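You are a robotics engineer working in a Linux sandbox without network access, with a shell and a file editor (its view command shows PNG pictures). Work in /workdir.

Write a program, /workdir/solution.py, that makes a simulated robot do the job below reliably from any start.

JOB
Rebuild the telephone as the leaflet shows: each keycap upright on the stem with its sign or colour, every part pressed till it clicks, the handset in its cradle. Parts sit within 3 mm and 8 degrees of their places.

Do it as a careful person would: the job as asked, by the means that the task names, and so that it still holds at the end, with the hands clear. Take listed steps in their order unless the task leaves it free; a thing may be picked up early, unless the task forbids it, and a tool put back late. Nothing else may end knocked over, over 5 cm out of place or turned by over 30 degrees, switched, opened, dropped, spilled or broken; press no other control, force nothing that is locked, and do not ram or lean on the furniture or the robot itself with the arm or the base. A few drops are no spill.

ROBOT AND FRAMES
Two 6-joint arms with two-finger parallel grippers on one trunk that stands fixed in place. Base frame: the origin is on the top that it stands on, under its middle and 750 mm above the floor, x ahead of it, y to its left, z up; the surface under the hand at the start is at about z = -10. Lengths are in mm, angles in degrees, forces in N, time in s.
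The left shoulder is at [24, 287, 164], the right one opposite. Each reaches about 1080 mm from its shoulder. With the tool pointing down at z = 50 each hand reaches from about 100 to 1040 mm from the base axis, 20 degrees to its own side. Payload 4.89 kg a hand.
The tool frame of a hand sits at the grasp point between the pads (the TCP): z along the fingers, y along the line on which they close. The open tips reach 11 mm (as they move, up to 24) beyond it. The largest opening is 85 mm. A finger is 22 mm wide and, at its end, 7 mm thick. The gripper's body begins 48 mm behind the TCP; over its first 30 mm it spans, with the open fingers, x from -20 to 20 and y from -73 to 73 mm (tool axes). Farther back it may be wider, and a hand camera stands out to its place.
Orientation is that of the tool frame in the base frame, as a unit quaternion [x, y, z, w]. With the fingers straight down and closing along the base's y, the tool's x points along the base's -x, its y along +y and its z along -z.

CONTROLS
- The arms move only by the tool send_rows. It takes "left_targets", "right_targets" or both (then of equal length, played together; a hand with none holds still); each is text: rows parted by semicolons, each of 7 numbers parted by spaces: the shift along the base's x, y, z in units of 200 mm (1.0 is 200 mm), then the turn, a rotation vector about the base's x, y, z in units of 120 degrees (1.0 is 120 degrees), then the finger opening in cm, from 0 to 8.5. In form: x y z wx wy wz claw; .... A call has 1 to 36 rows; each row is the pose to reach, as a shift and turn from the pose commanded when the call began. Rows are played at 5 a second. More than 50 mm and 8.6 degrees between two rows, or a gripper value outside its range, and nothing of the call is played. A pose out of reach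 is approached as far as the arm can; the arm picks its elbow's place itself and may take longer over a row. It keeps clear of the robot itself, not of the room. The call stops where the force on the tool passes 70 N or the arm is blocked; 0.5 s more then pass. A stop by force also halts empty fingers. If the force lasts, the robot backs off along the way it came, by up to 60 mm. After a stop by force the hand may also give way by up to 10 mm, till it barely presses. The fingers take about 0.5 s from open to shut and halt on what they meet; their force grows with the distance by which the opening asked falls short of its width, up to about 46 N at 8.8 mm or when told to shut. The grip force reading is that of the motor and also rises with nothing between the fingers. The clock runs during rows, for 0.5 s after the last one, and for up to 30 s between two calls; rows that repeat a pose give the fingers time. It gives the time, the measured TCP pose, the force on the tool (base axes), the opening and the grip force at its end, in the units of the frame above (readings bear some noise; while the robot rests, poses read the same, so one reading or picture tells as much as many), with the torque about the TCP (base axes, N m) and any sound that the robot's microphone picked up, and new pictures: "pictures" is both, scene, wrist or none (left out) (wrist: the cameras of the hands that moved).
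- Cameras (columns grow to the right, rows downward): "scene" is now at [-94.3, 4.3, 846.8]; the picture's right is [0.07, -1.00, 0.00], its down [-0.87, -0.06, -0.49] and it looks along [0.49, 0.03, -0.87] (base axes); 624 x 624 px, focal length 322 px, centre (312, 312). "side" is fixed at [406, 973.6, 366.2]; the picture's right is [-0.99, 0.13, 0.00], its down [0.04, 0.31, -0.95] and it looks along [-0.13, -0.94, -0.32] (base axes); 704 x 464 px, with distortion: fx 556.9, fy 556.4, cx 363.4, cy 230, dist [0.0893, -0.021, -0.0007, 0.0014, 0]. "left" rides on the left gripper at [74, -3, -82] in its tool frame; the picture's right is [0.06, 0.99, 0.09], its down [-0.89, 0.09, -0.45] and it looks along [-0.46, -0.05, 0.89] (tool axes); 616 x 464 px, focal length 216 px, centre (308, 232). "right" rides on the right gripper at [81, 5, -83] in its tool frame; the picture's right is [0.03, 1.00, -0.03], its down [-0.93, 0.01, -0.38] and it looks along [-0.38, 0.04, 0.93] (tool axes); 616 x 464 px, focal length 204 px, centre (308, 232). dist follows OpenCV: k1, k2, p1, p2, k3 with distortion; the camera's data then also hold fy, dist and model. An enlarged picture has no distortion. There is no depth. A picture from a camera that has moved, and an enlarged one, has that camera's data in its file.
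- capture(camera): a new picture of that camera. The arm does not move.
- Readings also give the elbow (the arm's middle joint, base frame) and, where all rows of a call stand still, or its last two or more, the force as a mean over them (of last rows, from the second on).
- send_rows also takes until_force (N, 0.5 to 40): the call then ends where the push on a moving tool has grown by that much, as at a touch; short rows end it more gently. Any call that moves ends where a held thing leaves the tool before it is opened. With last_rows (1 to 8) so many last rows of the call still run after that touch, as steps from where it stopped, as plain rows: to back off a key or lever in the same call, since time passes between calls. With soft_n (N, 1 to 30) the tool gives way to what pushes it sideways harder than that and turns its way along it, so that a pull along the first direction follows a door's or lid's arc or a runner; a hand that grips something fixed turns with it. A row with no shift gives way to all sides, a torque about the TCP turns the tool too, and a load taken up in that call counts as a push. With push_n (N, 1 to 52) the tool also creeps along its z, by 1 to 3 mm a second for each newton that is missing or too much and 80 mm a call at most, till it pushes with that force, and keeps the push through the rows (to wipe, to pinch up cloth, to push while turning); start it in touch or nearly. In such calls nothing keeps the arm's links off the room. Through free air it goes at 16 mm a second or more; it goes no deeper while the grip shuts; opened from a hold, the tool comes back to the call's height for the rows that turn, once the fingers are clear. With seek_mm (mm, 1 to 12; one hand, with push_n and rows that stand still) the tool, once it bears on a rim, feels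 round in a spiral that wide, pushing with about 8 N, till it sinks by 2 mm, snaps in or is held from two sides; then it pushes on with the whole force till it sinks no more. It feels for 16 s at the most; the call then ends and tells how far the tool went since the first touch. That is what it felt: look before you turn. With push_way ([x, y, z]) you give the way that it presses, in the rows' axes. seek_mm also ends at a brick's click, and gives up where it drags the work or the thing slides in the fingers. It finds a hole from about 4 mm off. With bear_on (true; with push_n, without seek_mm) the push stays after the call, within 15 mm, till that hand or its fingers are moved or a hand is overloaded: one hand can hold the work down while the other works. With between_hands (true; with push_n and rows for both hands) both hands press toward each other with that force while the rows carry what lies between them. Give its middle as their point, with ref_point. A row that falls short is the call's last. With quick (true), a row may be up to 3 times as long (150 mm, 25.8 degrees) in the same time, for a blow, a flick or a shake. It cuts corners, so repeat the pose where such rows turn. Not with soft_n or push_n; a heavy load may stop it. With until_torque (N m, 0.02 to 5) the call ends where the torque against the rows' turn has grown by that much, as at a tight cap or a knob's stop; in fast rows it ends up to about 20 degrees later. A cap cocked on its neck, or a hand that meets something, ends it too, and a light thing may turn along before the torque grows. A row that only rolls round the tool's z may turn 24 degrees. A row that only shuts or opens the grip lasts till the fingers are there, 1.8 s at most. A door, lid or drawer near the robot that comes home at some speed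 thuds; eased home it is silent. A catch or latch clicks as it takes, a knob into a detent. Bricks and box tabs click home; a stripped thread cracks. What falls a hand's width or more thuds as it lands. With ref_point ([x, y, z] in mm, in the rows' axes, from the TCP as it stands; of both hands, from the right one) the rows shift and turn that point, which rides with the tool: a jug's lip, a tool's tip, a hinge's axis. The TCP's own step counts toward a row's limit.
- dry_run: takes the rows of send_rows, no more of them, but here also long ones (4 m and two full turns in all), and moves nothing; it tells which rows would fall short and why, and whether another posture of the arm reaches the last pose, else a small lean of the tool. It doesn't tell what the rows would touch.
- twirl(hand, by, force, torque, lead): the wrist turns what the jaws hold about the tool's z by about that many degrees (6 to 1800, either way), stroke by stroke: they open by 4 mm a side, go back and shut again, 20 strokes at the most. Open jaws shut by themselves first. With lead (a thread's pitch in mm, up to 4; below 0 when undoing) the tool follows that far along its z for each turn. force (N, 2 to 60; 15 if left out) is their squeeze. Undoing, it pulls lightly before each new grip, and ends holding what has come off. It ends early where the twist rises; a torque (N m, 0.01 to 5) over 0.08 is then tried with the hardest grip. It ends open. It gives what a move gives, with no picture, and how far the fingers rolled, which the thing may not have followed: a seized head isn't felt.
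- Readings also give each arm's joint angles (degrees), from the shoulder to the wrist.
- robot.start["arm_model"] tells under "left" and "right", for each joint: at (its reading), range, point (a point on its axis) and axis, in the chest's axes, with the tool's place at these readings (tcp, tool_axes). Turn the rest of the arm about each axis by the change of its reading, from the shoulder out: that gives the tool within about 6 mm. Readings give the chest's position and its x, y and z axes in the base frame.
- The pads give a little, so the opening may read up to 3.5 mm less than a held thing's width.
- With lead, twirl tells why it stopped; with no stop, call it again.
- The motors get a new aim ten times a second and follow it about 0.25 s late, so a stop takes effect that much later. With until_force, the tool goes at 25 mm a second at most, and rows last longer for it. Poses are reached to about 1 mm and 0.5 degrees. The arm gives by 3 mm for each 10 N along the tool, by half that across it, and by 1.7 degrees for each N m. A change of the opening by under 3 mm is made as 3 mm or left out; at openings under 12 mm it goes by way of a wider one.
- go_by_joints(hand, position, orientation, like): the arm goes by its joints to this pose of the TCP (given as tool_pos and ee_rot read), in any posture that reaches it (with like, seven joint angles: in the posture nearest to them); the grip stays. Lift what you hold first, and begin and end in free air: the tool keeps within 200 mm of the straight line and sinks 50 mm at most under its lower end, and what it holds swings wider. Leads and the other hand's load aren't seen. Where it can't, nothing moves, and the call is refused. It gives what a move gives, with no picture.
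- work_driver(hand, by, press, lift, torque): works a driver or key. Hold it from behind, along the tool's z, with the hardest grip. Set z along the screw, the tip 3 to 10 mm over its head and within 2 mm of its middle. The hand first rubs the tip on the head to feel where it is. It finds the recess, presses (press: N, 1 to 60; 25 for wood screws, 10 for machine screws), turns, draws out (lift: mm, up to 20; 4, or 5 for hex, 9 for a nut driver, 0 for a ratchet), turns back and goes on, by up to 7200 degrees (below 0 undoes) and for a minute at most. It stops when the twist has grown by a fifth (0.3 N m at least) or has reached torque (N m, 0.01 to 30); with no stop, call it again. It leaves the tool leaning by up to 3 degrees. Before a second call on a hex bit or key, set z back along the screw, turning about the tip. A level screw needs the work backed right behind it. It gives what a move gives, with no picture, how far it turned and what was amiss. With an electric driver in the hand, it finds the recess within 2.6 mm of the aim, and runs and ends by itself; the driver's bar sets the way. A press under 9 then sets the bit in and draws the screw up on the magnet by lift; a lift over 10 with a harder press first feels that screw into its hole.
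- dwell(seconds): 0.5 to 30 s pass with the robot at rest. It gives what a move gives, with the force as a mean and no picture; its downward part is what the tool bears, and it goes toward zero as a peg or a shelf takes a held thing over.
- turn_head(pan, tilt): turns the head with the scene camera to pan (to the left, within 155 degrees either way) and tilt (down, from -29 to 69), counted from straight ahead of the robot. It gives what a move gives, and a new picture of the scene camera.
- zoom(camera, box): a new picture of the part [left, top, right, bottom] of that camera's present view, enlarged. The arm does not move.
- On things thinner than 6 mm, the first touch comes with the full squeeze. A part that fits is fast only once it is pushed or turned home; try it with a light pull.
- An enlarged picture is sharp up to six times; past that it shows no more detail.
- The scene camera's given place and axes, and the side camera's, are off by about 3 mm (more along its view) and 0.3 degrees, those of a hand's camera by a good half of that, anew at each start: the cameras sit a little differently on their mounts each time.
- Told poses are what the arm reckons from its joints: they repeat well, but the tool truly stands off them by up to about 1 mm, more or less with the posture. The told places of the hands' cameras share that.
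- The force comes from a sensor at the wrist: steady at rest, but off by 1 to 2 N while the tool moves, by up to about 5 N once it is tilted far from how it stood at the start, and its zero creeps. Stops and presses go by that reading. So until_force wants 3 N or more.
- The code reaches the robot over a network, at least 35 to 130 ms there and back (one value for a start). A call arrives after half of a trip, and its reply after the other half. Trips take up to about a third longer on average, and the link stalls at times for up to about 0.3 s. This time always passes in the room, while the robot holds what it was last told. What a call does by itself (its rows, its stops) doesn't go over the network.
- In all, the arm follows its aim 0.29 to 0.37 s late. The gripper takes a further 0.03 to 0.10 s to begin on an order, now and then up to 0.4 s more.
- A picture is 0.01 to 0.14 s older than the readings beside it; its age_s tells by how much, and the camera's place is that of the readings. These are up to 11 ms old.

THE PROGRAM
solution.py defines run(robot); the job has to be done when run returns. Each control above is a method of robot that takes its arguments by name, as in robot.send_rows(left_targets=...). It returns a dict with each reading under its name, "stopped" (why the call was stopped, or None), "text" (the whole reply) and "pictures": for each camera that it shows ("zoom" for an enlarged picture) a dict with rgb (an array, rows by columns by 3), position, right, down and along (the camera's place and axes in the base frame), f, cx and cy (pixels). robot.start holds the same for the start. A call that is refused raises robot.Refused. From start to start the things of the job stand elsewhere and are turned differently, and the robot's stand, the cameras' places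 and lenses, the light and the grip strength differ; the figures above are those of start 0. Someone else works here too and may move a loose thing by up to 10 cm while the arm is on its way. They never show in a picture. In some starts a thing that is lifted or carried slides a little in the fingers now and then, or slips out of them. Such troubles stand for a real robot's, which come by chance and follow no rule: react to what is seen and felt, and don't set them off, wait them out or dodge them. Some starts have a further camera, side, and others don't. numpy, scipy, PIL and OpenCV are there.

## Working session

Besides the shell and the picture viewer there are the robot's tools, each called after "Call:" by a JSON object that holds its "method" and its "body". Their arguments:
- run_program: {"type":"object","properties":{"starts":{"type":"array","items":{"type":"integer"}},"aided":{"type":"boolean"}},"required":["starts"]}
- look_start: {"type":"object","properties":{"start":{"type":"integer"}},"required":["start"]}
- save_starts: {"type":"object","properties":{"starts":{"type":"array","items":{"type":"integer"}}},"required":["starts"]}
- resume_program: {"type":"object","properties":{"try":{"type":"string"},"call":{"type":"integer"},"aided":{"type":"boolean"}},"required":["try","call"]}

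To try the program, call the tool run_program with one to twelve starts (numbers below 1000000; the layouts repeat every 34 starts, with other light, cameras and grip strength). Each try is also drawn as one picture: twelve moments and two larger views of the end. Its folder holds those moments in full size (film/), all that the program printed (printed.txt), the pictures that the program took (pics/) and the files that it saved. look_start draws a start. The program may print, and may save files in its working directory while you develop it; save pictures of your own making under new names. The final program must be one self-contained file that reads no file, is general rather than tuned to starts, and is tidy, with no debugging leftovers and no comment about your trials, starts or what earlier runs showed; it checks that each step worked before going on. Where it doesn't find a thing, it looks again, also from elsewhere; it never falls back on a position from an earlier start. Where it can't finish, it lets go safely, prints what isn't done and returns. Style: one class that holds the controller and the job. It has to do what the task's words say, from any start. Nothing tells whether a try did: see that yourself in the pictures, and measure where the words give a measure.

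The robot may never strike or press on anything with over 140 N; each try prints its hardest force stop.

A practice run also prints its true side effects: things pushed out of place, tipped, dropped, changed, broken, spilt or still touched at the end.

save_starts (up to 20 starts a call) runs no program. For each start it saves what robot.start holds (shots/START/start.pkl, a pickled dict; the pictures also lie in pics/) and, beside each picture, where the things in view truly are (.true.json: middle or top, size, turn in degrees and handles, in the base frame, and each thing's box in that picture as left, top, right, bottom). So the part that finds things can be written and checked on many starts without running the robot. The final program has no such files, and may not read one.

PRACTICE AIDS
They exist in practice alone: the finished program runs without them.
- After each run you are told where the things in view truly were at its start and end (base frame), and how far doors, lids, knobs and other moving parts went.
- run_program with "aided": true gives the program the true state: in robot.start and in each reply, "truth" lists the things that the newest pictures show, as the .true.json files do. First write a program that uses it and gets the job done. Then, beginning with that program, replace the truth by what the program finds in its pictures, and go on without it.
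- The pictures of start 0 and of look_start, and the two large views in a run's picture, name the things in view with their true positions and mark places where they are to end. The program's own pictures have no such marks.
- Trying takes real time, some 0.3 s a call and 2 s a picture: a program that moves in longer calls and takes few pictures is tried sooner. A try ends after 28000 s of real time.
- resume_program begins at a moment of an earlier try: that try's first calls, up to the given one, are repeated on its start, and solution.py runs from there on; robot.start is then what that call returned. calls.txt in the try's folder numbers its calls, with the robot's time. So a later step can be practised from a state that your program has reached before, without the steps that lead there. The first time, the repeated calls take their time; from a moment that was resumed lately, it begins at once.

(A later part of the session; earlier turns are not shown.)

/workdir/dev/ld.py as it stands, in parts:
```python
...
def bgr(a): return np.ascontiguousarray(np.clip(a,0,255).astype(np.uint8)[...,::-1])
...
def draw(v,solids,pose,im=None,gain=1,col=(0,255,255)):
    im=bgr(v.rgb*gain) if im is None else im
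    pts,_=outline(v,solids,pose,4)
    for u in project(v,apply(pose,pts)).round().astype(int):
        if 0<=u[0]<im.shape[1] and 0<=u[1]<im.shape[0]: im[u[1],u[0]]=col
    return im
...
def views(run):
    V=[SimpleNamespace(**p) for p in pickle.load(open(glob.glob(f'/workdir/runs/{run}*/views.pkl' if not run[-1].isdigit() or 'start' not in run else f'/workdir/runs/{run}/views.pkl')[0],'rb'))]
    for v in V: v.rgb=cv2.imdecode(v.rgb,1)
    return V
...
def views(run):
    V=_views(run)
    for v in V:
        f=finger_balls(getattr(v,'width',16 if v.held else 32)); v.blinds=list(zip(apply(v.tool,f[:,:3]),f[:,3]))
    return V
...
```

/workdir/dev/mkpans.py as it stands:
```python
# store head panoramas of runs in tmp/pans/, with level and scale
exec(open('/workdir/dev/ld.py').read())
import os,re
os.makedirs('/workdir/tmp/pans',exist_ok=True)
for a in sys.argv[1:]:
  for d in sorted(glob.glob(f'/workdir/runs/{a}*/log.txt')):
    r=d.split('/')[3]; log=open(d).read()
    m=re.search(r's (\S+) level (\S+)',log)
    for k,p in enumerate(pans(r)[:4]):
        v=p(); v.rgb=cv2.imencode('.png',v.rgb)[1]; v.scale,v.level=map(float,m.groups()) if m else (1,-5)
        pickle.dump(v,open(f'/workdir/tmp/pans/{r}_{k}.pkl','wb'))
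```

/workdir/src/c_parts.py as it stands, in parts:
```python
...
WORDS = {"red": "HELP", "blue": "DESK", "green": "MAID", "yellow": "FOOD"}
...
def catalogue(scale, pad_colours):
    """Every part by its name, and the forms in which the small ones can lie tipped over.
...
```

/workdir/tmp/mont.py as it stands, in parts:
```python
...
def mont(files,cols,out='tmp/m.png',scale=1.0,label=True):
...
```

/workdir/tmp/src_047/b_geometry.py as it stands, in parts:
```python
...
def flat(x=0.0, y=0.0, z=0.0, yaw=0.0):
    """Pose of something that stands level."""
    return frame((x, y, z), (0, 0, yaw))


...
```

Call:
{"method": "run_program", "body": {"starts": [356,360,361,362,364,365,366,367,368,369,371,372], "aided": true}}

```text
start 356: the program ran to its end; ended at 573 s after 372 calls; force stops 0; side effects: none; picture: runs/052_start356/film.png
truly, at the start (base frame, mm): telephone base middle [194.0, 90.0, 16.0], turned -179.0 degrees; washed handset middle [373.0, 443.0, 13.0], turned 85.0 degrees; one keycap middle [443.0, 20.0, 3.0], turned 162.0 degrees; two keycap middle [149.0, 277.0, 3.0], turned 113.0 degrees; three keycap middle [331.0, 88.0, 3.0], turned 79.0 degrees; four keycap middle [278.0, 564.0, 3.0], turned -127.0 degrees; five keycap middle [462.0, 518.0, 3.0], turned 77.0 degrees; six keycap middle [432.0, -66.0, 3.0], turned 142.0 degrees; seven keycap middle [356.0, 145.0, 3.0], turned -11.0 degrees; nine keycap middle [228.0, -85.0, 3.0], turned 72.0 degrees; star keycap middle [391.0, 317.0, 3.0], turned 115.0 degrees; zero keycap middle [210.0, 360.0, 3.0], turned 136.0 degrees; hash keycap middle [336.0, 196.0, 3.0], turned 120.0 degrees; help keycap middle [22.0, -110.0, 3.0], turned 46.0 degrees; reception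 keycap middle [393.0, 162.0, 3.0], turned 16.0 degrees; housekeeping keycap middle [309.0, -197.0, 3.0], turned -142.0 degrees
truly, at the end (base frame, mm): telephone base middle [192.0, 93.0, 16.0], turned -179.0 degrees; washed handset middle [262.0, 95.0, 44.0], turned 1.0 degrees; one keycap middle [187.0, 95.0, 34.0], turned -179.0 degrees; two keycap middle [157.0, 95.0, 34.0], turned -177.0 degrees; three keycap middle [126.0, 94.0, 34.0], turned -179.0 degrees; four keycap middle [187.0, 120.0, 34.0], turned -178.0 degrees; five keycap middle [156.0, 119.0, 34.0], turned -179.0 degrees; six keycap middle [125.0, 119.0, 34.0], turned -179.0 degrees; seven keycap middle [186.0, 144.0, 34.0], turned -179.0 degrees; eight keycap middle [156.0, 144.0, 34.0], turned -178.0 degrees; star keycap middle [186.0, 169.0, 34.0], turned -179.0 degrees; zero keycap middle [155.0, 168.0, 34.0], turned -179.0 degrees; hash keycap middle [124.0, 168.0, 34.0], turned -178.0 degrees; help keycap middle [198.0, 38.0, 34.0], turned -178.0 degrees; reception keycap middle [171.0, 37.0, 34.0], turned -179.0 degrees; housekeeping keycap middle [144.0, 36.0, 34.0], turned -179.0 degrees
seated 20 t=573 real=585 cpu=41

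start 360: the program ran to its end; ended at 613 s after 418 calls; force stops 0; side effects: none; picture: runs/052_start360/film.png
truly, at the start (base frame, mm): telephone base middle [377.0, 105.0, 12.0], turned 178.0 degrees; washed handset middle [298.0, 423.0, 9.0], turned -70.0 degrees; one keycap middle [214.0, -4.0, -1.0], turned -39.0 degrees; two keycap middle [457.0, 299.0, -1.0], turned -158.0 degrees; three keycap middle [263.0, -55.0, -1.0], turned -82.0 degrees; four keycap middle [237.0, 35.0, -1.0], turned -92.0 degrees; five keycap middle [472.0, -186.0, -1.0], turned -76.0 degrees; six keycap middle [119.0, 158.0, -1.0], turned 43.0 degrees; seven keycap middle [164.0, 211.0, -1.0], turned -41.0 degrees; eight keycap middle [386.0, -107.0, -1.0], turned 49.0 degrees; nine keycap middle [296.0, 289.0, -1.0], turned -52.0 degrees; star keycap middle [191.0, 442.0, -1.0], turned -166.0 degrees; zero keycap middle [243.0, 339.0, -1.0], turned -43.0 degrees; hash keycap middle [317.0, -38.0, -1.0], turned 58.0 degrees; help keycap middle [429.0, -118.0, -1.0], turned 4.0 degrees; reception keycap middle [450.0, 358.0, -1.0], turned -58.0 degrees
truly, at the end (base frame, mm): telephone base middle [378.0, 107.0, 12.0], turned 178.0 degrees; washed handset middle [449.0, 105.0, 40.0], turned 178.0 degrees; one keycap middle [373.0, 109.0, 30.0], turned 179.0 degrees; two keycap middle [342.0, 110.0, 30.0], turned 178.0 degrees; three keycap middle [311.0, 111.0, 30.0], turned 178.0 degrees; four keycap middle [374.0, 134.0, 30.0], turned 179.0 degrees; five keycap middle [343.0, 135.0, 30.0], turned 178.0 degrees; six keycap middle [312.0, 136.0, 30.0], turned 180.0 degrees; seven keycap middle [375.0, 159.0, 30.0], turned 178.0 degrees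; eight keycap middle [344.0, 160.0, 30.0], turned 179.0 degrees; nine keycap middle [313.0, 160.0, 30.0], turned 178.0 degrees; star keycap middle [376.0, 183.0, 30.0], turned 178.0 degrees; zero keycap middle [345.0, 184.0, 30.0], turned 177.0 degrees; hash keycap middle [314.0, 185.0, 30.0], turned 178.0 degrees; help keycap middle [381.0, 50.0, 30.0], turned 178.0 degrees; reception keycap middle [354.0, 51.0, 30.0], turned 178.0 degrees
#140 2: the fingers did not close on it squarely
seated 20 t=612 real=649 cpu=74

start 361: the program ran to its end; ended at 660 s after 441 calls; force stops 1, the hardest at 70 N; side effects: none; picture: runs/052_start361/film.png
truly, at the start (base frame, mm): telephone base middle [347.0, 85.0, 11.0], turned -85.0 degrees; washed handset middle [192.0, 435.0, 8.0], turned 170.0 degrees; one keycap middle [302.0, -230.0, -3.0], turned -7.0 degrees; two keycap middle [181.0, 192.0, -3.0], turned -49.0 degrees; three keycap middle [299.0, 282.0, -3.0], turned 100.0 degrees; four keycap middle [372.0, -60.0, -3.0], turned 158.0 degrees; five keycap middle [51.0, -159.0, -3.0], turned -22.0 degrees; six keycap middle [290.0, -121.0, -3.0], turned -165.0 degrees; seven keycap middle [455.0, 444.0, -3.0], turned 169.0 degrees; eight keycap middle [316.0, 411.0, -3.0], turned -63.0 degrees; nine keycap middle [150.0, 238.0, -3.0], turned -12.0 degrees; star keycap middle [477.0, 516.0, -3.0], turned -157.0 degrees; zero keycap middle [274.0, -87.0, -3.0], turned 86.0 degrees; hash keycap middle [238.0, 350.0, -3.0], turned -98.0 degrees; help keycap middle [342.0, 336.0, -3.0], turned -79.0 degrees; reception keycap middle [342.0, 263.0, -3.0], turned -84.0 degrees
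truly, at the end (base frame, mm): telephone base middle [346.0, 85.0, 11.0], turned -85.0 degrees; washed handset middle [340.0, 159.0, 41.0], turned 95.0 degrees; one keycap middle [344.0, 79.0, 30.0], turned -85.0 degrees; two keycap middle [347.0, 46.0, 30.0], turned -85.0 degrees; three keycap middle [350.0, 13.0, 30.0], turned -85.0 degrees; four keycap middle [318.0, 77.0, 30.0], turned -85.0 degrees; five keycap middle [321.0, 44.0, 30.0], turned -86.0 degrees; six keycap middle [323.0, 11.0, 30.0], turned -85.0 degrees; seven keycap middle [292.0, 75.0, 30.0], turned -85.0 degrees; eight keycap middle [294.0, 42.0, 30.0], turned -86.0 degrees; nine keycap middle [297.0, 9.0, 30.0], turned -85.0 degrees; star keycap middle [265.0, 73.0, 30.0], turned -86.0 degrees; zero keycap middle [268.0, 40.0, 30.0], turned -86.0 degrees; hash keycap middle [270.0, 7.0, 30.0], turned -85.0 degrees; help keycap middle [406.0, 95.0, 30.0], turned -86.0 degrees; reception keycap middle [408.0, 66.0, 30.0], turned -85.0 degrees
#207 1: stopped in row 1 (right hand): the force on the tool passed its limit at 70 N (the read
#380 hook cap: it is not where it was
seated 20 t=660 real=691 cpu=88

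start 362: the program ran to its end; ended at 623 s after 433 calls; force stops 0; side effects: none; picture: runs/052_start362/film.png
truly, at the start (base frame, mm): telephone base middle [326.0, -14.0, 19.0], turned -104.0 degrees; washed handset middle [307.0, 324.0, 16.0], turned -91.0 degrees; one keycap middle [328.0, 400.0, 5.0], turned -162.0 degrees; two keycap middle [481.0, 153.0, 5.0], turned 71.0 degrees; three keycap middle [313.0, -271.0, 5.0], turned 155.0 degrees; four keycap middle [386.0, 190.0, 5.0], turned -39.0 degrees; five keycap middle [204.0, -171.0, 5.0], turned 154.0 degrees; six keycap middle [176.0, 252.0, 5.0], turned 157.0 degrees; seven keycap middle [175.0, 386.0, 5.0], turned 32.0 degrees; eight keycap middle [310.0, -167.0, 5.0], turned -144.0 degrees; nine keycap middle [143.0, -57.0, 5.0], turned -65.0 degrees; star keycap middle [254.0, 150.0, 5.0], turned -161.0 degrees; zero keycap middle [123.0, 192.0, 5.0], turned -111.0 degrees; hash keycap middle [248.0, -335.0, 5.0], turned -95.0 degrees; help keycap middle [263.0, -227.0, 5.0], turned 3.0 degrees; reception keycap middle [484.0, -164.0, 5.0], turned -117.0 degrees
truly, at the end (base frame, mm): telephone base middle [323.0, -17.0, 19.0], turned -102.0 degrees; washed handset middle [339.0, 58.0, 50.0], turned -102.0 degrees; one keycap middle [320.0, -22.0, 39.0], turned -102.0 degrees; two keycap middle [313.0, -55.0, 39.0], turned -103.0 degrees; three keycap middle [306.0, -88.0, 39.0], turned -102.0 degrees; four keycap middle [294.0, -16.0, 39.0], turned -103.0 degrees; five keycap middle [287.0, -49.0, 39.0], turned -103.0 degrees; six keycap middle [279.0, -82.0, 39.0], turned -101.0 degrees; seven keycap middle [268.0, -10.0, 39.0], turned -102.0 degrees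; eight keycap middle [260.0, -43.0, 39.0], turned -102.0 degrees; nine keycap middle [253.0, -76.0, 39.0], turned -103.0 degrees; star keycap middle [241.0, -4.0, 39.0], turned -102.0 degrees; zero keycap middle [234.0, -37.0, 39.0], turned -102.0 degrees; hash keycap middle [227.0, -70.0, 39.0], turned -102.0 degrees; help keycap middle [384.0, -25.0, 39.0], turned -102.0 degrees; reception keycap middle [378.0, -54.0, 39.0], turned -102.0 degrees
#392 handset: it does not slip onto its seat
seated 20 t=623 real=697 cpu=56

start 364: the program ran to its end; ended at 595 s after 387 calls; force stops 0; side effects: none; picture: runs/052_start364/film.png
truly, at the start (base frame, mm): telephone base middle [329.0, 133.0, 20.0], turned -84.0 degrees; washed handset middle [388.0, 461.0, 17.0], turned -95.0 degrees; one keycap middle [378.0, 580.0, 6.0], turned 155.0 degrees; two keycap middle [130.0, 95.0, 6.0], turned -61.0 degrees; three keycap middle [175.0, 365.0, 6.0], turned -148.0 degrees; four keycap middle [196.0, -196.0, 6.0], turned 62.0 degrees; five keycap middle [341.0, -90.0, 6.0], turned 145.0 degrees; six keycap middle [268.0, -39.0, 6.0], turned -133.0 degrees; seven keycap middle [318.0, -202.0, 6.0], turned -34.0 degrees; eight keycap middle [310.0, -9.0, 6.0], turned -97.0 degrees; nine keycap middle [178.0, 309.0, 6.0], turned -139.0 degrees; star keycap middle [88.0, 135.0, 6.0], turned 68.0 degrees; zero keycap middle [259.0, -84.0, 6.0], turned -31.0 degrees; hash keycap middle [424.0, 307.0, 6.0], turned 103.0 degrees; help keycap middle [150.0, 124.0, 6.0], turned -62.0 degrees; reception keycap middle [289.0, 278.0, 6.0], turned -171.0 degrees
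truly, at the end (base frame, mm): telephone base middle [327.0, 132.0, 20.0], turned -84.0 degrees; washed handset middle [321.0, 207.0, 51.0], turned 96.0 degrees; one keycap middle [326.0, 126.0, 40.0], turned -83.0 degrees; two keycap middle [330.0, 93.0, 40.0], turned -85.0 degrees; three keycap middle [333.0, 59.0, 40.0], turned -84.0 degrees; four keycap middle [299.0, 123.0, 40.0], turned -84.0 degrees; five keycap middle [303.0, 90.0, 40.0], turned -84.0 degrees; six keycap middle [306.0, 56.0, 40.0], turned -83.0 degrees; seven keycap middle [272.0, 120.0, 40.0], turned -84.0 degrees; eight keycap middle [276.0, 87.0, 40.0], turned -83.0 degrees; nine keycap middle [280.0, 53.0, 40.0], turned -84.0 degrees; star keycap middle [245.0, 118.0, 40.0], turned -85.0 degrees; zero keycap middle [249.0, 84.0, 40.0], turned -84.0 degrees; hash keycap middle [253.0, 50.0, 40.0], turned -84.0 degrees; help keycap middle [388.0, 144.0, 40.0], turned -84.0 degrees; reception keycap middle [391.0, 114.0, 40.0], turned -84.0 degrees
#95 MAID: the fingers did not close on it squarely
seated 20 t=595 real=613 cpu=55

start 365: the program ran to its end; ended at 740 s after 469 calls; force stops 0; side effects: none; picture: runs/052_start365/film.png
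truly, at the start (base frame, mm): telephone base middle [239.0, 69.0, 18.0], turned -97.0 degrees; washed handset middle [345.0, 479.0, 15.0], turned -100.0 degrees; two keycap middle [188.0, 377.0, 4.0], turned 177.0 degrees; three keycap middle [268.0, 264.0, 4.0], turned -50.0 degrees; four keycap middle [384.0, 8.0, 4.0], turned 177.0 degrees; five keycap middle [385.0, 71.0, 4.0], turned 17.0 degrees; six keycap middle [44.0, 107.0, 4.0], turned 171.0 degrees; eight keycap middle [-77.0, -55.0, 4.0], turned 106.0 degrees; nine keycap middle [38.0, 260.0, 4.0], turned 33.0 degrees; star keycap middle [448.0, 267.0, 4.0], turned -35.0 degrees; zero keycap middle [54.0, -56.0, 4.0], turned 78.0 degrees; hash keycap middle [203.0, 282.0, 4.0], turned 168.0 degrees; help keycap middle [349.0, 246.0, 4.0], turned 73.0 degrees; reception keycap middle [-39.0, -215.0, 4.0], turned -171.0 degrees; housekeeping keycap middle [327.0, -132.0, 4.0], turned 146.0 degrees; room service keycap middle [56.0, 163.0, 4.0], turned -147.0 degrees
truly, at the end (base frame, mm): telephone base middle [238.0, 69.0, 18.0], turned -97.0 degrees; washed handset middle [247.0, 145.0, 49.0], turned -97.0 degrees; one keycap middle [235.0, 65.0, 38.0], turned -97.0 degrees; two keycap middle [231.0, 31.0, 38.0], turned -97.0 degrees; three keycap middle [226.0, -2.0, 38.0], turned -97.0 degrees; four keycap middle [208.0, 68.0, 38.0], turned -97.0 degrees; five keycap middle [204.0, 34.0, 38.0], turned -98.0 degrees; six keycap middle [200.0, 1.0, 38.0], turned -95.0 degrees; seven keycap middle [182.0, 71.0, 38.0], turned -97.0 degrees; eight keycap middle [177.0, 38.0, 38.0], turned -98.0 degrees; nine keycap middle [173.0, 4.0, 38.0], turned -97.0 degrees; star keycap middle [155.0,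 75.0, 38.0], turned -97.0 degrees; zero keycap middle [151.0, 41.0, 38.0], turned -98.0 degrees; hash keycap middle [147.0, 8.0, 38.0], turned -98.0 degrees; help keycap middle [299.0, 67.0, 38.0], turned -97.0 degrees; reception keycap middle [295.0, 38.0, 38.0], turned -97.0 degrees
#48 HELP: the fingers did not close on it squarely
#292 8: there is no free way
#428 handset: it does not slip onto its seat
seated 20 t=740 real=760 cpu=96

start 366: the program ran to its end; ended at 746 s after 475 calls; force stops 0; side effects: none; picture: runs/052_start366/film.png
truly, at the start (base frame, mm): telephone base middle [270.0, -78.0, 17.0], turned -87.0 degrees; washed handset middle [125.0, 310.0, 14.0], turned -94.0 degrees; one keycap middle [48.0, -314.0, 3.0], turned -34.0 degrees; two keycap middle [120.0, -325.0, 3.0], turned -155.0 degrees; three keycap middle [230.0, -226.0, 3.0], turned 4.0 degrees; four keycap middle [288.0, 58.0, 3.0], turned -169.0 degrees; five keycap middle [37.0, 142.0, 3.0], turned -23.0 degrees; six keycap middle [154.0, -343.0, 3.0], turned -33.0 degrees; seven keycap middle [269.0, -242.0, 3.0], turned -108.0 degrees; eight keycap middle [271.0, 340.0, 3.0], turned -35.0 degrees; nine keycap middle [40.0, 194.0, 3.0], turned -42.0 degrees; star keycap middle [73.0, 6.0, 3.0], turned 103.0 degrees; zero keycap middle [375.0, 330.0, 3.0], turned 43.0 degrees; hash keycap middle [312.0, 172.0, 3.0], turned 164.0 degrees; help keycap middle [253.0, 133.0, 3.0], turned 80.0 degrees; reception keycap middle [45.0, -72.0, 3.0], turned 129.0 degrees
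truly, at the end (base frame, mm): telephone base middle [268.0, -86.0, 17.0], turned -84.0 degrees; washed handset middle [261.0, -16.0, 45.0], turned -84.0 degrees; one keycap middle [266.0, -91.0, 35.0], turned -85.0 degrees; two keycap middle [270.0, -122.0, 35.0], turned -84.0 degrees; three keycap middle [273.0, -154.0, 35.0], turned -84.0 degrees; four keycap middle [242.0, -94.0, 35.0], turned -84.0 degrees; five keycap middle [245.0, -125.0, 35.0], turned -85.0 degrees; six keycap middle [248.0, -156.0, 35.0], turned -83.0 degrees; seven keycap middle [217.0, -96.0, 35.0], turned -84.0 degrees; eight keycap middle [220.0, -127.0, 35.0], turned -84.0 degrees; nine keycap middle [223.0, -159.0, 35.0], turned -84.0 degrees; star keycap middle [192.0, -99.0, 35.0], turned -86.0 degrees; zero keycap middle [195.0, -130.0, 35.0], turned -85.0 degrees; hash keycap middle [198.0, -161.0, 35.0], turned -84.0 degrees; help keycap middle [324.0, -76.0, 35.0], turned -85.0 degrees; reception keycap middle [326.0, -103.0, 35.0], turned -84.0 degrees
#212 1: the telephone is not where it was
#344 *: it has slid in the fingers
#396 knob: the fingers did not close on it squarely
seated 20 t=746 real=842 cpu=130

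start 367: the program ran to its end; ended at 763 s after 500 calls; force stops 1, the hardest at 70 N; side effects: none; picture: runs/052_start367/film.png
truly, at the start (base frame, mm): telephone base middle [335.0, 146.0, 17.0], turned -91.0 degrees; washed handset middle [466.0, 516.0, 14.0], turned -89.0 degrees; one keycap middle [249.0, 342.0, 3.0], turned 121.0 degrees; two keycap middle [314.0, 4.0, 3.0], turned 103.0 degrees; three keycap middle [231.0, 314.0, 3.0], turned 139.0 degrees; four keycap middle [416.0, -13.0, 3.0], turned 99.0 degrees; five keycap middle [276.0, 520.0, 3.0], turned 104.0 degrees; six keycap middle [149.0, 347.0, 3.0], turned -108.0 degrees; seven keycap middle [166.0, 42.0, 3.0], turned -57.0 degrees; eight keycap middle [261.0, -163.0, 3.0], turned 51.0 degrees; star keycap middle [188.0, 534.0, 3.0], turned -134.0 degrees; zero keycap middle [176.0, 180.0, 3.0], turned -83.0 degrees; hash keycap middle [292.0, -27.0, 3.0], turned -87.0 degrees; help keycap middle [206.0, -3.0, 3.0], turned 24.0 degrees; reception keycap middle [354.0, 316.0, 3.0], turned -25.0 degrees; housekeeping keycap middle [191.0, 266.0, 3.0], turned 94.0 degrees
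truly, at the end (base frame, mm): telephone base middle [335.0, 148.0, 17.0], turned -91.0 degrees; washed handset middle [337.0, 221.0, 46.0], turned -90.0 degrees; one keycap middle [333.0, 143.0, 36.0], turned -91.0 degrees; two keycap middle [332.0, 110.0, 36.0], turned -91.0 degrees; three keycap middle [332.0, 78.0, 36.0], turned -91.0 degrees; five keycap middle [306.0, 111.0, 36.0], turned -91.0 degrees; six keycap middle [306.0, 78.0, 36.0], turned -90.0 degrees; seven keycap middle [281.0, 144.0, 36.0], turned -91.0 degrees; eight keycap middle [280.0, 111.0, 36.0], turned -91.0 degrees; star keycap middle [255.0, 144.0, 36.0], turned -91.0 degrees; zero keycap middle [254.0, 112.0, 36.0], turned -90.0 degrees; hash keycap middle [254.0, 79.0, 36.0], turned -91.0 degrees; help keycap middle [394.0, 152.0, 36.0], turned -92.0 degrees; reception keycap middle [393.0, 123.0, 36.0], turned -91.0 degrees; housekeeping keycap middle [393.0, 95.0, 36.0], turned -91.0 degrees; room service keycap middle [392.0, 66.0, 36.0], turned -91.0 degrees
#212 #: stopped in row 1 (right hand): the force on the tool passed its limit at 70 N (the read
#223 #: it has slid in the fingers
#314 9: it has slid in the fingers
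#406 face plate: it does not slip onto its seat
seated 20 t=763 real=839 cpu=99

start 368: the program ran to its end; ended at 602 s after 379 calls; force stops 0; side effects: none; picture: runs/052_start368/film.png
truly, at the start (base frame, mm): telephone base middle [340.0, 109.0, 21.0], turned 102.0 degrees; washed handset middle [386.0, 464.0, 17.0], turned 105.0 degrees; two keycap middle [105.0, 69.0, 6.0], turned -170.0 degrees; three keycap middle [128.0, -64.0, 6.0], turned 171.0 degrees; four keycap middle [175.0, 10.0, 6.0], turned 11.0 degrees; six keycap middle [450.0, -71.0, 6.0], turned -53.0 degrees; seven keycap middle [1.0, 265.0, 6.0], turned 22.0 degrees; eight keycap middle [271.0, 394.0, 6.0], turned -158.0 degrees; nine keycap middle [207.0, -158.0, 6.0], turned 166.0 degrees; star keycap middle [228.0, -68.0, 6.0], turned 125.0 degrees; zero keycap middle [244.0, -166.0, 6.0], turned 51.0 degrees; hash keycap middle [352.0, -75.0, 6.0], turned 58.0 degrees; help keycap middle [63.0, 66.0, 6.0], turned 164.0 degrees; reception keycap middle [105.0, 126.0, 6.0], turned -146.0 degrees; housekeeping keycap middle [329.0, 300.0, 6.0], turned 5.0 degrees; hook switch button middle [181.0, 326.0, 6.0], turned -123.0 degrees
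truly, at the end (base frame, mm): telephone base middle [340.0, 111.0, 21.0], turned 101.0 degrees; washed handset middle [355.0, 35.0, 52.0], turned 101.0 degrees; one keycap middle [341.0, 117.0, 41.0], turned 102.0 degrees; two keycap middle [335.0, 151.0, 41.0], turned 101.0 degrees; three keycap middle [328.0, 185.0, 41.0], turned 101.0 degrees; four keycap middle [369.0, 122.0, 41.0], turned 102.0 degrees; five keycap middle [362.0, 156.0, 41.0], turned 101.0 degrees; six keycap middle [355.0, 190.0, 41.0], turned 102.0 degrees; seven keycap middle [396.0, 128.0, 41.0], turned 103.0 degrees; nine keycap middle [382.0, 196.0, 41.0], turned 101.0 degrees; star keycap middle [423.0, 133.0, 41.0], turned 101.0 degrees; zero keycap middle [416.0, 167.0, 41.0], turned 102.0 degrees; hash keycap middle [409.0, 201.0, 41.0], turned 101.0 degrees; help keycap middle [280.0, 94.0, 41.0], turned 98.0 degrees; reception keycap middle [274.0, 123.0, 41.0], turned 102.0 degrees; housekeeping keycap middle [268.0, 153.0, 41.0], turned 101.0 degrees
seated 20 t=602 real=583 cpu=45

start 369: the program ran to its end; ended at 545 s after 369 calls; force stops 1, the hardest at 70 N; side effects: none; picture: runs/052_start369/film.png
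truly, at the start (base frame, mm): telephone base middle [350.0, 17.0, 13.0], turned -96.0 degrees; washed handset middle [297.0, 455.0, 10.0], turned 58.0 degrees; one keycap middle [322.0, -133.0, -1.0], turned -160.0 degrees; two keycap middle [251.0, -224.0, -1.0], turned 169.0 degrees; three keycap middle [70.0, -84.0, -1.0], turned 121.0 degrees; four keycap middle [220.0, 222.0, -1.0], turned -92.0 degrees; five keycap middle [359.0, -216.0, -1.0], turned -172.0 degrees; six keycap middle [361.0, 226.0, -1.0], turned 20.0 degrees; seven keycap middle [164.0, 309.0, -1.0], turned -158.0 degrees; eight keycap middle [162.0, -118.0, -1.0], turned 127.0 degrees; nine keycap middle [506.0, -89.0, -1.0], turned -93.0 degrees; star keycap middle [99.0, -275.0, -1.0], turned 159.0 degrees; zero keycap middle [464.0, -175.0, -1.0], turned -93.0 degrees; hash keycap middle [47.0, 229.0, -1.0], turned -53.0 degrees; help keycap middle [177.0, -26.0, -1.0], turned -30.0 degrees; reception keycap middle [395.0, -129.0, -1.0], turned 31.0 degrees
truly, at the end (base frame, mm): telephone base middle [347.0, 15.0, 13.0], turned -97.0 degrees; washed handset middle [355.0, 88.0, 43.0], turned 84.0 degrees; one keycap middle [344.0, 10.0, 32.0], turned -95.0 degrees; two keycap middle [340.0, -22.0, 32.0], turned -97.0 degrees; three keycap middle [336.0, -55.0, 32.0], turned -97.0 degrees; four keycap middle [318.0, 13.0, 32.0], turned -97.0 degrees; five keycap middle [314.0, -19.0, 32.0], turned -97.0 degrees; six keycap middle [311.0, -52.0, 32.0], turned -96.0 degrees; seven keycap middle [292.0, 16.0, 32.0], turned -97.0 degrees; eight keycap middle [288.0, -16.0, 32.0], turned -96.0 degrees; nine keycap middle [285.0, -49.0, 32.0], turned -96.0 degrees; star keycap middle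 [266.0, 19.0, 32.0], turned -98.0 degrees; zero keycap middle [262.0, -13.0, 32.0], turned -96.0 degrees; hash keycap middle [259.0, -46.0, 32.0], turned -96.0 degrees; help keycap middle [406.0, 14.0, 32.0], turned -97.0 degrees; reception keycap middle [403.0, -15.0, 32.0], turned -97.0 degrees
#158 2: stopped in row 1 (right hand): the force on the tool passed its limit at 70 N (the read
seated 20 t=545 real=578 cpu=46

start 371: the program ran to its end; ended at 585 s after 407 calls; force stops 0; side effects: none; picture: runs/052_start371/film.png
truly, at the start (base frame, mm): telephone base middle [342.0, 23.0, 15.0], turned -99.0 degrees; washed handset middle [262.0, 461.0, 12.0], turned -20.0 degrees; one keycap middle [337.0, -229.0, 1.0], turned -100.0 degrees; two keycap middle [169.0, 288.0, 1.0], turned -14.0 degrees; three keycap middle [387.0, -192.0, 1.0], turned -146.0 degrees; four keycap middle [427.0, -158.0, 1.0], turned 101.0 degrees; five keycap middle [206.0, -113.0, 1.0], turned -179.0 degrees; six keycap middle [113.0, 73.0, 1.0], turned 163.0 degrees; seven keycap middle [558.0, 312.0, 1.0], turned -25.0 degrees; eight keycap middle [203.0, -223.0, 1.0], turned 125.0 degrees; nine keycap middle [225.0, 221.0, 1.0], turned -83.0 degrees; star keycap middle [425.0, -310.0, 1.0], turned 56.0 degrees; zero keycap middle [359.0, 208.0, 1.0], turned 88.0 degrees; hash keycap middle [132.0, 16.0, 1.0], turned -108.0 degrees; help keycap middle [526.0, 247.0, 1.0], turned -140.0 degrees; reception keycap middle [431.0, 160.0, 1.0], turned 56.0 degrees
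truly, at the end (base frame, mm): telephone base middle [341.0, 24.0, 15.0], turned -99.0 degrees; washed handset middle [353.0, 100.0, 46.0], turned -99.0 degrees; one keycap middle [338.0, 19.0, 35.0], turned -99.0 degrees; two keycap middle [333.0, -15.0, 35.0], turned -100.0 degrees; three keycap middle [328.0, -49.0, 35.0], turned -99.0 degrees; four keycap middle [311.0, 23.0, 35.0], turned -99.0 degrees; five keycap middle [306.0, -11.0, 35.0], turned -100.0 degrees; six keycap middle [300.0, -45.0, 35.0], turned -98.0 degrees; seven keycap middle [284.0, 27.0, 35.0], turned -100.0 degrees; eight keycap middle [279.0, -7.0, 35.0], turned -99.0 degrees; nine keycap middle [273.0, -41.0, 35.0], turned -99.0 degrees; star keycap middle [257.0, 32.0, 35.0], turned -100.0 degrees; zero keycap middle [252.0, -2.0, 35.0], turned -99.0 degrees; hash keycap middle [246.0, -36.0, 35.0], turned -99.0 degrees; help keycap middle [404.0, 19.0, 35.0], turned -99.0 degrees; reception keycap middle [399.0, -10.0, 35.0], turned -98.0 degrees
#329 hook cap: it is not where it was
#350 hook cap: it is not where it was
seated 20 t=585 real=619 cpu=68

start 372: the program ran to its end; ended at 588 s after 378 calls; force stops 0; side effects: none; picture: runs/052_start372/film.png
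truly, at the start (base frame, mm): telephone base middle [276.0, 137.0, 16.0], turned -78.0 degrees; washed handset middle [220.0, 512.0, 13.0], turned 113.0 degrees; one keycap middle [296.0, -8.0, 3.0], turned -117.0 degrees; two keycap middle [282.0, -82.0, 3.0], turned 159.0 degrees; three keycap middle [125.0, -73.0, 3.0], turned -95.0 degrees; four keycap middle [-36.0, 256.0, 3.0], turned 126.0 degrees; five keycap middle [465.0, 352.0, 3.0], turned 140.0 degrees; six keycap middle [66.0, -140.0, 3.0], turned -107.0 degrees; seven keycap middle [165.0, 13.0, 3.0], turned -173.0 degrees; eight keycap middle [452.0, 392.0, 3.0], turned 70.0 degrees; nine keycap middle [214.0, 258.0, 3.0], turned 114.0 degrees; star keycap middle [335.0, -50.0, 3.0], turned 18.0 degrees; zero keycap middle [129.0, 88.0, 3.0], turned -99.0 degrees; hash keycap middle [101.0, 261.0, 3.0], turned -145.0 degrees; help keycap middle [225.0, -62.0, 3.0], turned -15.0 degrees; reception keycap middle [137.0, -6.0, 3.0], turned -148.0 degrees
truly, at the end (base frame, mm): telephone base middle [275.0, 143.0, 16.0], turned -78.0 degrees; washed handset middle [262.0, 208.0, 43.0], turned 101.0 degrees; one keycap middle [274.0, 138.0, 33.0], turned -78.0 degrees; two keycap middle [280.0, 109.0, 33.0], turned -77.0 degrees; three keycap middle [286.0, 79.0, 33.0], turned -78.0 degrees; four keycap middle [251.0, 133.0, 33.0], turned -78.0 degrees; five keycap middle [257.0, 104.0, 33.0], turned -79.0 degrees; six keycap middle [263.0, 75.0, 33.0], turned -78.0 degrees; seven keycap middle [228.0, 128.0, 33.0], turned -78.0 degrees; eight keycap middle [234.0, 99.0, 33.0], turned -78.0 degrees; nine keycap middle [240.0, 70.0, 33.0], turned -78.0 degrees; star keycap middle [204.0, 124.0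, 33.0], turned -78.0 degrees; zero keycap middle [210.0, 94.0, 33.0], turned -78.0 degrees; hash keycap middle [216.0, 65.0, 33.0], turned -79.0 degrees; help keycap middle [327.0, 158.0, 33.0], turned -79.0 degrees; reception keycap middle [333.0, 133.0, 33.0], turned -79.0 degrees
seated 20 t=588 real=616 cpu=41
```

```bash
cd /workdir && export OMP_NUM_THREADS=1 OPENBLAS_NUM_THREADS=1 && python dev/mkpans.py 052 >/dev/null; rm -rf runs/052*/pics; for s in 362 365 367; do echo == $s; awk '/> mount/{buf=""} {buf=buf"\n"$0} /does not slip/{print buf; f=1; buf=""} f&&/< survey/{print; f=0}' runs/052_start$s/log.txt | grep -v 'route via\|  > \|pic \|^$' | cut -c1-112 | awk 'NR<=19{print} {l[NR]=$0} END{print "...";for(i=(NR>23?NR-3:20);i<=NR;i++)print l[i]}'; done
```

```text
== 362
      #351 t=512.6 r n=9 [305.8, 322.2, 103.6] F [0.0, 1.0, 0.2] w 42.8   
      fit_large (306.3 324.4 -2.1|89.0) 0.993
  < approach right w 33.8 lean -0 cost 1.6 direct True
      #353 t=514.4 r n=4 [306.2, 324.9, 78.9] F [-0.2, 1.3, 0.1] w 42.8   
      #354 t=516.8 r n=9 [306.1, 324.3, 39.3] F [-0.5, 1.0, 0.2] w 42.8   
      #355 t=518.0 r n=2 [306.1, 324.3, 39.5] F [-0.2, 0.6, -0.1] w 34.0   
  < seen_grip (-0.1 -0.0 41.6|90.0) d0.0
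      #356 t=519.7 r n=5 [305.7, 324.5, 163.5] F [0.1, 0.9, -1.9] w 34.0   
  < pick held (-0.1 -0.0 41.6|90.0)
      #357 t=522.4 r n=10 [389.0, 47.2, 163.6] F [0.4, 1.6, -1.3] w 33.6   
  < seen_grip (-0.1 -0.0 41.6|90.0) d0.0
      fit_outline (313.6 -54.3 31.7|-102.1) d(-0.2 -0.3 0.0|0.1) 1.00
      #359 t=524.0 r n=4 [339.4, 57.1, 163.7] F [0.0, 0.5, -2.4] w 33.6   
      #360 t=528.4 r n=19 [339.8, 58.0, 82.2] F [-0.4, 1.1, -1.6] w 33.6  stopped in row 18 (right hand): the fo
      #361 t=529.4 r n=2 [340.2, 58.4, 82.1] F [-1.9, -0.1, 10.6] w 33.6   
      #362 t=530.3 r n=1 [340.3, 58.4, 82.1] F [-3.6, 1.8, 16.3] w 33.6   
      #363 t=531.1 r n=1 [339.4, 57.3, 82.3] F [-0.2, 0.5, 1.6] w 33.6   
      #364 t=532.0 r n=1 [340.0, 57.7, 85.8] F [-0.3, 0.5, -1.8] w 33.6   
      #365 t=533.4 r n=5 [340.5, 57.8, 82.4] F [-0.6, 0.9, -0.8] w 33.6  stopped in row 4 (right hand): the forc
...
      #391 t=559.8 r n=1 [339.5, 56.2, 81.9] F [-0.5, 0.5, 2.5] w 33.6   
      #392 t=560.6 r n=1 [339.6, 56.2, 85.3] F [-0.4, 0.7, -2.4] w 33.6   
!!! handset: it does not slip onto its seat
  < survey phone (313.1 -55.0 31.7|-101.9) s 1.055 missing [] {'handset': '(350.1 268.9 -2.1|89.5)'}
== 365
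      #389 t=627.9 l n=11 [343.8, 478.9, 102.1] F [0.1, -0.7, -0.6] w 42.7   
      fit_large (344.6 478.8 -3.5|79.9) 0.993
  < approach left w 33.7 lean -0 cost 4.0 direct True
      #391 t=629.8 l n=4 [344.9, 478.9, 77.2] F [-0.2, -1.0, -0.2] w 42.7   
      #392 t=632.3 l n=9 [344.8, 479.1, 37.5] F [-0.3, -0.7, -0.1] w 42.7   
      #393 t=633.6 l n=2 [344.5, 478.8, 37.5] F [0.7, -0.9, -0.5] w 33.6   
  < seen_grip (-0.1 0.0 41.0|90.0) d0.0
      #394 t=635.4 l n=5 [344.4, 478.4, 162.6] F [-0.5, -1.1, -2.6] w 33.6   
  < pick held (-0.1 0.0 41.0|90.0)
      #395 t=638.5 l n=12 [296.5, 138.5, 161.5] F [0.5, -0.4, -2.5] w 33.6   
  < seen_grip (-0.1 0.0 41.0|90.0) d0.0
      fit_outline (230.0 31.5 30.2|-97.6) d(-0.3 0.1 0.0|-0.1) 1.00
      #397 t=640.2 l n=4 [247.2, 144.8, 161.7] F [-0.1, -1.3, -1.8] w 33.6   
      #398 t=644.8 l n=19 [247.7, 145.2, 77.7] F [0.0, -0.5, 0.0] w 33.6  stopped in row 19 (left hand): the for
      #399 t=645.9 l n=2 [248.1, 144.9, 77.7] F [-2.3, 2.0, 13.2] w 33.6   
      #400 t=646.8 l n=1 [247.1, 144.9, 77.5] F [-0.5, -0.8, -0.7] w 33.6   
      #401 t=647.7 l n=1 [247.3, 144.9, 81.3] F [0.2, -0.9, -2.3] w 33.6   
      #402 t=649.2 l n=4 [248.1, 144.9, 77.5] F [0.3, -0.6, -0.9] w 33.6  stopped in row 4 (left hand): the forc
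      #403 t=650.4 l n=2 [248.3, 144.7, 77.4] F [-1.1, -0.3, 13.2] w 33.6   
...
      #427 t=675.9 l n=1 [247.2, 143.8, 77.1] F [0.6, -0.6, -0.3] w 33.6   
      #428 t=676.8 l n=1 [247.2, 144.0, 80.9] F [-0.2, -1.0, -2.6] w 33.6   
!!! handset: it does not slip onto its seat
  < survey phone (230.3 31.8 30.2|-97.3) s 1.054 missing [] {'handset': '(470.0 300.4 -3.5|89.9)'}
== 367
      #366 t=557.1 r n=22 [419.4, -256.1, 91.7] F [0.0, -0.2, 1.0] w 25.2   
      fit_large (421.5 -259.1 -3.1|-157.2) 0.999
  < approach right w 16.3 lean -0 cost 2.6 direct True
      #368 t=559.0 r n=5 [421.2, -258.7, 48.1] F [-0.2, -0.6, 0.8] w 25.2   
      #369 t=560.9 r n=6 [421.8, -258.8, 27.8] F [0.6, -0.7, 0.5] w 25.2   
      #370 t=562.1 r n=2 [421.8, -258.8, 27.9] F [0.5, -0.7, 0.2] w 16.5   
      fit_outline (421.6 -259.3 -3.1|-157.2) d(-0.0 0.3 0.0|-0.2) 1.00
  < seen_grip (0.3 -0.3 31.0|0.2) d0.3
      #372 t=563.9 r n=5 [421.1, -258.8, 147.0] F [0.1, -1.1, -1.4] w 16.5   
  < pick held (0.3 -0.3 31.0|0.2)
      #373 t=567.6 r n=15 [363.3, 170.7, 146.9] F [-0.4, -1.4, -0.6] w 16.5   
      fit_outline (363.6 170.5 115.9|-91.3) d(-0.0 0.0 0.0|0.0) 1.00
  < seen_grip (0.3 -0.3 31.0|0.2) d0.0
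      fit_outline (332.1 110.1 29.4|-91.1) d(0.7 0.1 0.0|0.1) 1.00
      #376 t=569.3 r n=4 [362.3, 109.8, 146.6] F [0.3, 0.0, -0.9] w 16.5   
      #377 t=573.7 r n=17 [362.8, 110.0, 65.2] F [0.1, -0.4, 0.4] w 15.9  stopped in row 17 (right hand): the fo
      #378 t=574.8 r n=2 [362.9, 110.1, 65.0] F [-2.2, -3.9, 14.3] w 15.9   
      #379 t=575.6 r n=1 [363.0, 110.0, 65.2] F [-0.2, -1.1, 3.1] w 15.9   
      #380 t=576.5 r n=1 [362.9, 109.9, 68.6] F [0.1, -0.8, -0.4] w 15.9   
...
      #405 t=602.9 r n=1 [362.4, 110.1, 65.4] F [-0.6, -0.8, 3.1] w 15.9   
      #406 t=603.8 r n=1 [362.5, 110.0, 68.0] F [-0.6, -0.7, -0.7] w 15.9   
!!! face plate: it does not slip onto its seat
  < survey phone (332.3 110.5 29.4|-91.3) s 1.017 missing [] {'handset': '(467.3 515.2 -3.1|90.6)', 'hook cap': 
```

```bash
cd /workdir && for s in 361 367 369; do echo == $s $(grep ' calibrate ' runs/052_start$s/log.txt | sed 's/.*) s/s/'); grep -B7 '!!!.*70 N' runs/052_start$s/log.txt | grep -v 'pic \|  > ' | cut -c1-100; done; grep -h '!!!.*70 N' runs/052*/log.txt | cut -c1-330; for s in 361 371; do echo == $s; grep -B2 '!!! hook' runs/052_start$s/log.txt | cut -c1-100; grep -o "'hook cap[^)]*)" runs/052_start$s/log.txt;  grep 'examine hook' runs/052_start$s/log.txt | tail -1; done
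```

```text
== 361 s 1.0389 level -9.55
      examine 1 (302.2 -230.0 -9.6|-7.7) 0.987
  < approach right w 18.7 lean -0 cost 3.8 direct True
      #205 t=288.8 r n=5 [302.0, -229.8, 35.5] F [0.0, -0.1, 0.5] w 27.6   
      #206 t=290.5 r n=5 [302.4, -230.1, 19.3] F [-0.2, -0.3, 0.3] w 27.6   
      #207 t=291.3 r n=2 [302.3, -230.1, 19.5] F [-0.1, -0.2, 0.0] w 18.9  stopped in row 1 (right h
!!! 1: stopped in row 1 (right hand): the force on the tool passed its limit at 70 N (the readings a
== 367 s 1.0168 level -3.09
      examine # (291.8 -27.2 -3.1|-87.5) 0.985
  < approach right w 18.3 lean -0 cost 1.1 direct True
      #210 t=317.3 r n=5 [291.8, -27.1, 41.7] F [-0.1, -1.1, 0.4] w 27.3   
      #211 t=319.0 r n=5 [291.4, -27.2, 25.0] F [-0.3, -0.7, 0.2] w 27.3   
      #212 t=319.8 r n=2 [291.4, -27.2, 25.2] F [0.2, -0.3, 1.5] w 18.3  stopped in row 1 (right han
!!! #: stopped in row 1 (right hand): the force on the tool passed its limit at 70 N (the readings a
== 369 s 1.0240 level -7.39
      examine 2 (251.4 -223.4 -7.4|169.2) 0.993
  < approach right w 18.4 lean -0 cost 2.6 direct True
      #156 t=227.1 r n=5 [251.1, -223.9, 36.9] F [-0.1, 0.7, 0.2] w 27.5   
      #157 t=228.8 r n=5 [250.9, -223.9, 21.4] F [-0.1, 1.1, 0.5] w 27.5   
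      #158 t=229.7 r n=2 [251.0, -223.9, 21.6] F [-0.8, 0.7, 6.1] w 18.0  stopped in row 1 (right ha
!!! 2: stopped in row 1 (right hand): the force on the tool passed its limit at 70 N (the readings a
!!! 1: stopped in row 1 (right hand): the force on the tool passed its limit at 70 N (the readings are from after the stop); the commanded pose is now the measured one
!!! #: stopped in row 1 (right hand): the force on the tool passed its limit at 70 N (the readings are from after the stop); the commanded pose is now the measured one
!!! 2: stopped in row 1 (right hand): the force on the tool passed its limit at 70 N (the readings are from after the stop); the commanded pose is now the measured one
== 361
      pic 111 #380
      examine hook cap (117.1 -47.3 -9.6|112.5) 0.000
!!! hook cap: it is not where it was
'hook cap': '(173.5 -218.0 -5.0|9.7)
'hook cap': '(175.4 -216.1 -9.6|8.8)
      examine hook cap (175.1 -217.0 -9.6|9.8) 1.000
== 371
      pic 80 #329
      examine hook cap (95.6 -40.8 -5.5|-175.8) 0.757
!!! hook cap: it is not where it was
--
      pic 81 #350
      examine hook cap (95.9 -40.9 -5.5|4.7) 0.763
!!! hook cap: it is not where it was
'hook cap': '(96.1 -42.1 -5.0|-175.4)
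'hook cap': '(95.4 -41.4 -5.5|4.4)
'hook cap'] {'handset': '(261.2 459.7 -5.5|159.9)
      examine hook cap (95.4 -41.0 -5.5|4.6) 0.966
```

```bash
cd /workdir && export OMP_NUM_THREADS=1 OPENBLAS_NUM_THREADS=1 && sed -n '/^def fit_blank/,/^def match_shape/p' src/e_finding.py; grep -n 'search\|< survey' runs/052_start361/log.txt | cut -c1-110; python - <<'E'
exec(open('/workdir/dev/ld.py').read())
V=views('052_start371'); P=catalogue(V[80].scale,list(WORDS)); ims=[]
for i in (80,81):
    v=V[i]; ims.append(draw(v,P['hook cap'].solids,flat(95.7,-40.9,-5.5,4.5),gain=1.5))
v=views('052_start361')[111]; ims.append(bgr(v.rgb*1.5))
mont(ims,3,scale=0.7)
E
```

```text
def fit_blank(view, part, pose):
    """Pose of a small part that shows no lettering, near a guess of its place; and the certainty.

    Its upper face has to be plain, or to show the dark socket if it lies on its top.
    """
    contrast, fits = CONTRASTS[FAMILIES[part.colour]], []
    for yaw in range(0, 360 if part.pitch == 90 else 180, 30):
        guess = pose @ flat(yaw=yaw)
        fit, share = fit_outline(view, part.solids, guess, contrast, (12, 6, 6, 3, 3))
        if share > 0.4:
            fit = align(view, part.solids, fit, contrast, 6)
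            fit, share = fit_outline(view, part.solids, fit, contrast, (1.5, 1.1), halo=1.5)
        fits.append((fit, share))
    pose, share = max(fits, key=lambda fit: fit[1])
    if part.name == "knob":
        pose = flat(*pose[:3, 3])
    face = upper_face(view, part, pose, (7, 12), 2)
    shade = np.ptp(np.percentile(np.log(face.max(axis=2) + 4), (8, 65)))
    amiss = 0.5 - shade if part.pitch == 180 else shade - 0.2
    return pose, share ** 0.5 - max(amiss, 0) - 0.03 * bool(part.pitch)


def examine(view, parts, family, pose, reach, tipped):
    """Name, pose and certainty of the small part of this colour family near a pose."""
    alike = [part for part in parts.values() if FAMILIES.get(part.colour) == family]
    readings = [read_key(view, [part for part in alike if part.name in LETTERING], pose, reach)]
    if readings[0][2] < SURE:
        readings += [(part.name, *fit_blank(view, part, pose)) for part in alike
                     if part.name not in LETTERING and (tipped or not part.pitch)]
    return max(readings, key=lambda reading: reading[2])


def match_shape(chart, part):
9:  < survey phone (346.0 43.2 27.0|-85.6) s 1.033 missing ['MAID'] {'hook cap': '(173.5 -218.0 -5.0|9.7)', 'h
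133:  > search MAID
717:  < survey phone (347.6 46.2 23.7|-85.4) s 1.039 missing [] {'handset': '(192.9 435.1 -9.6|170.5)', 'hook 
```

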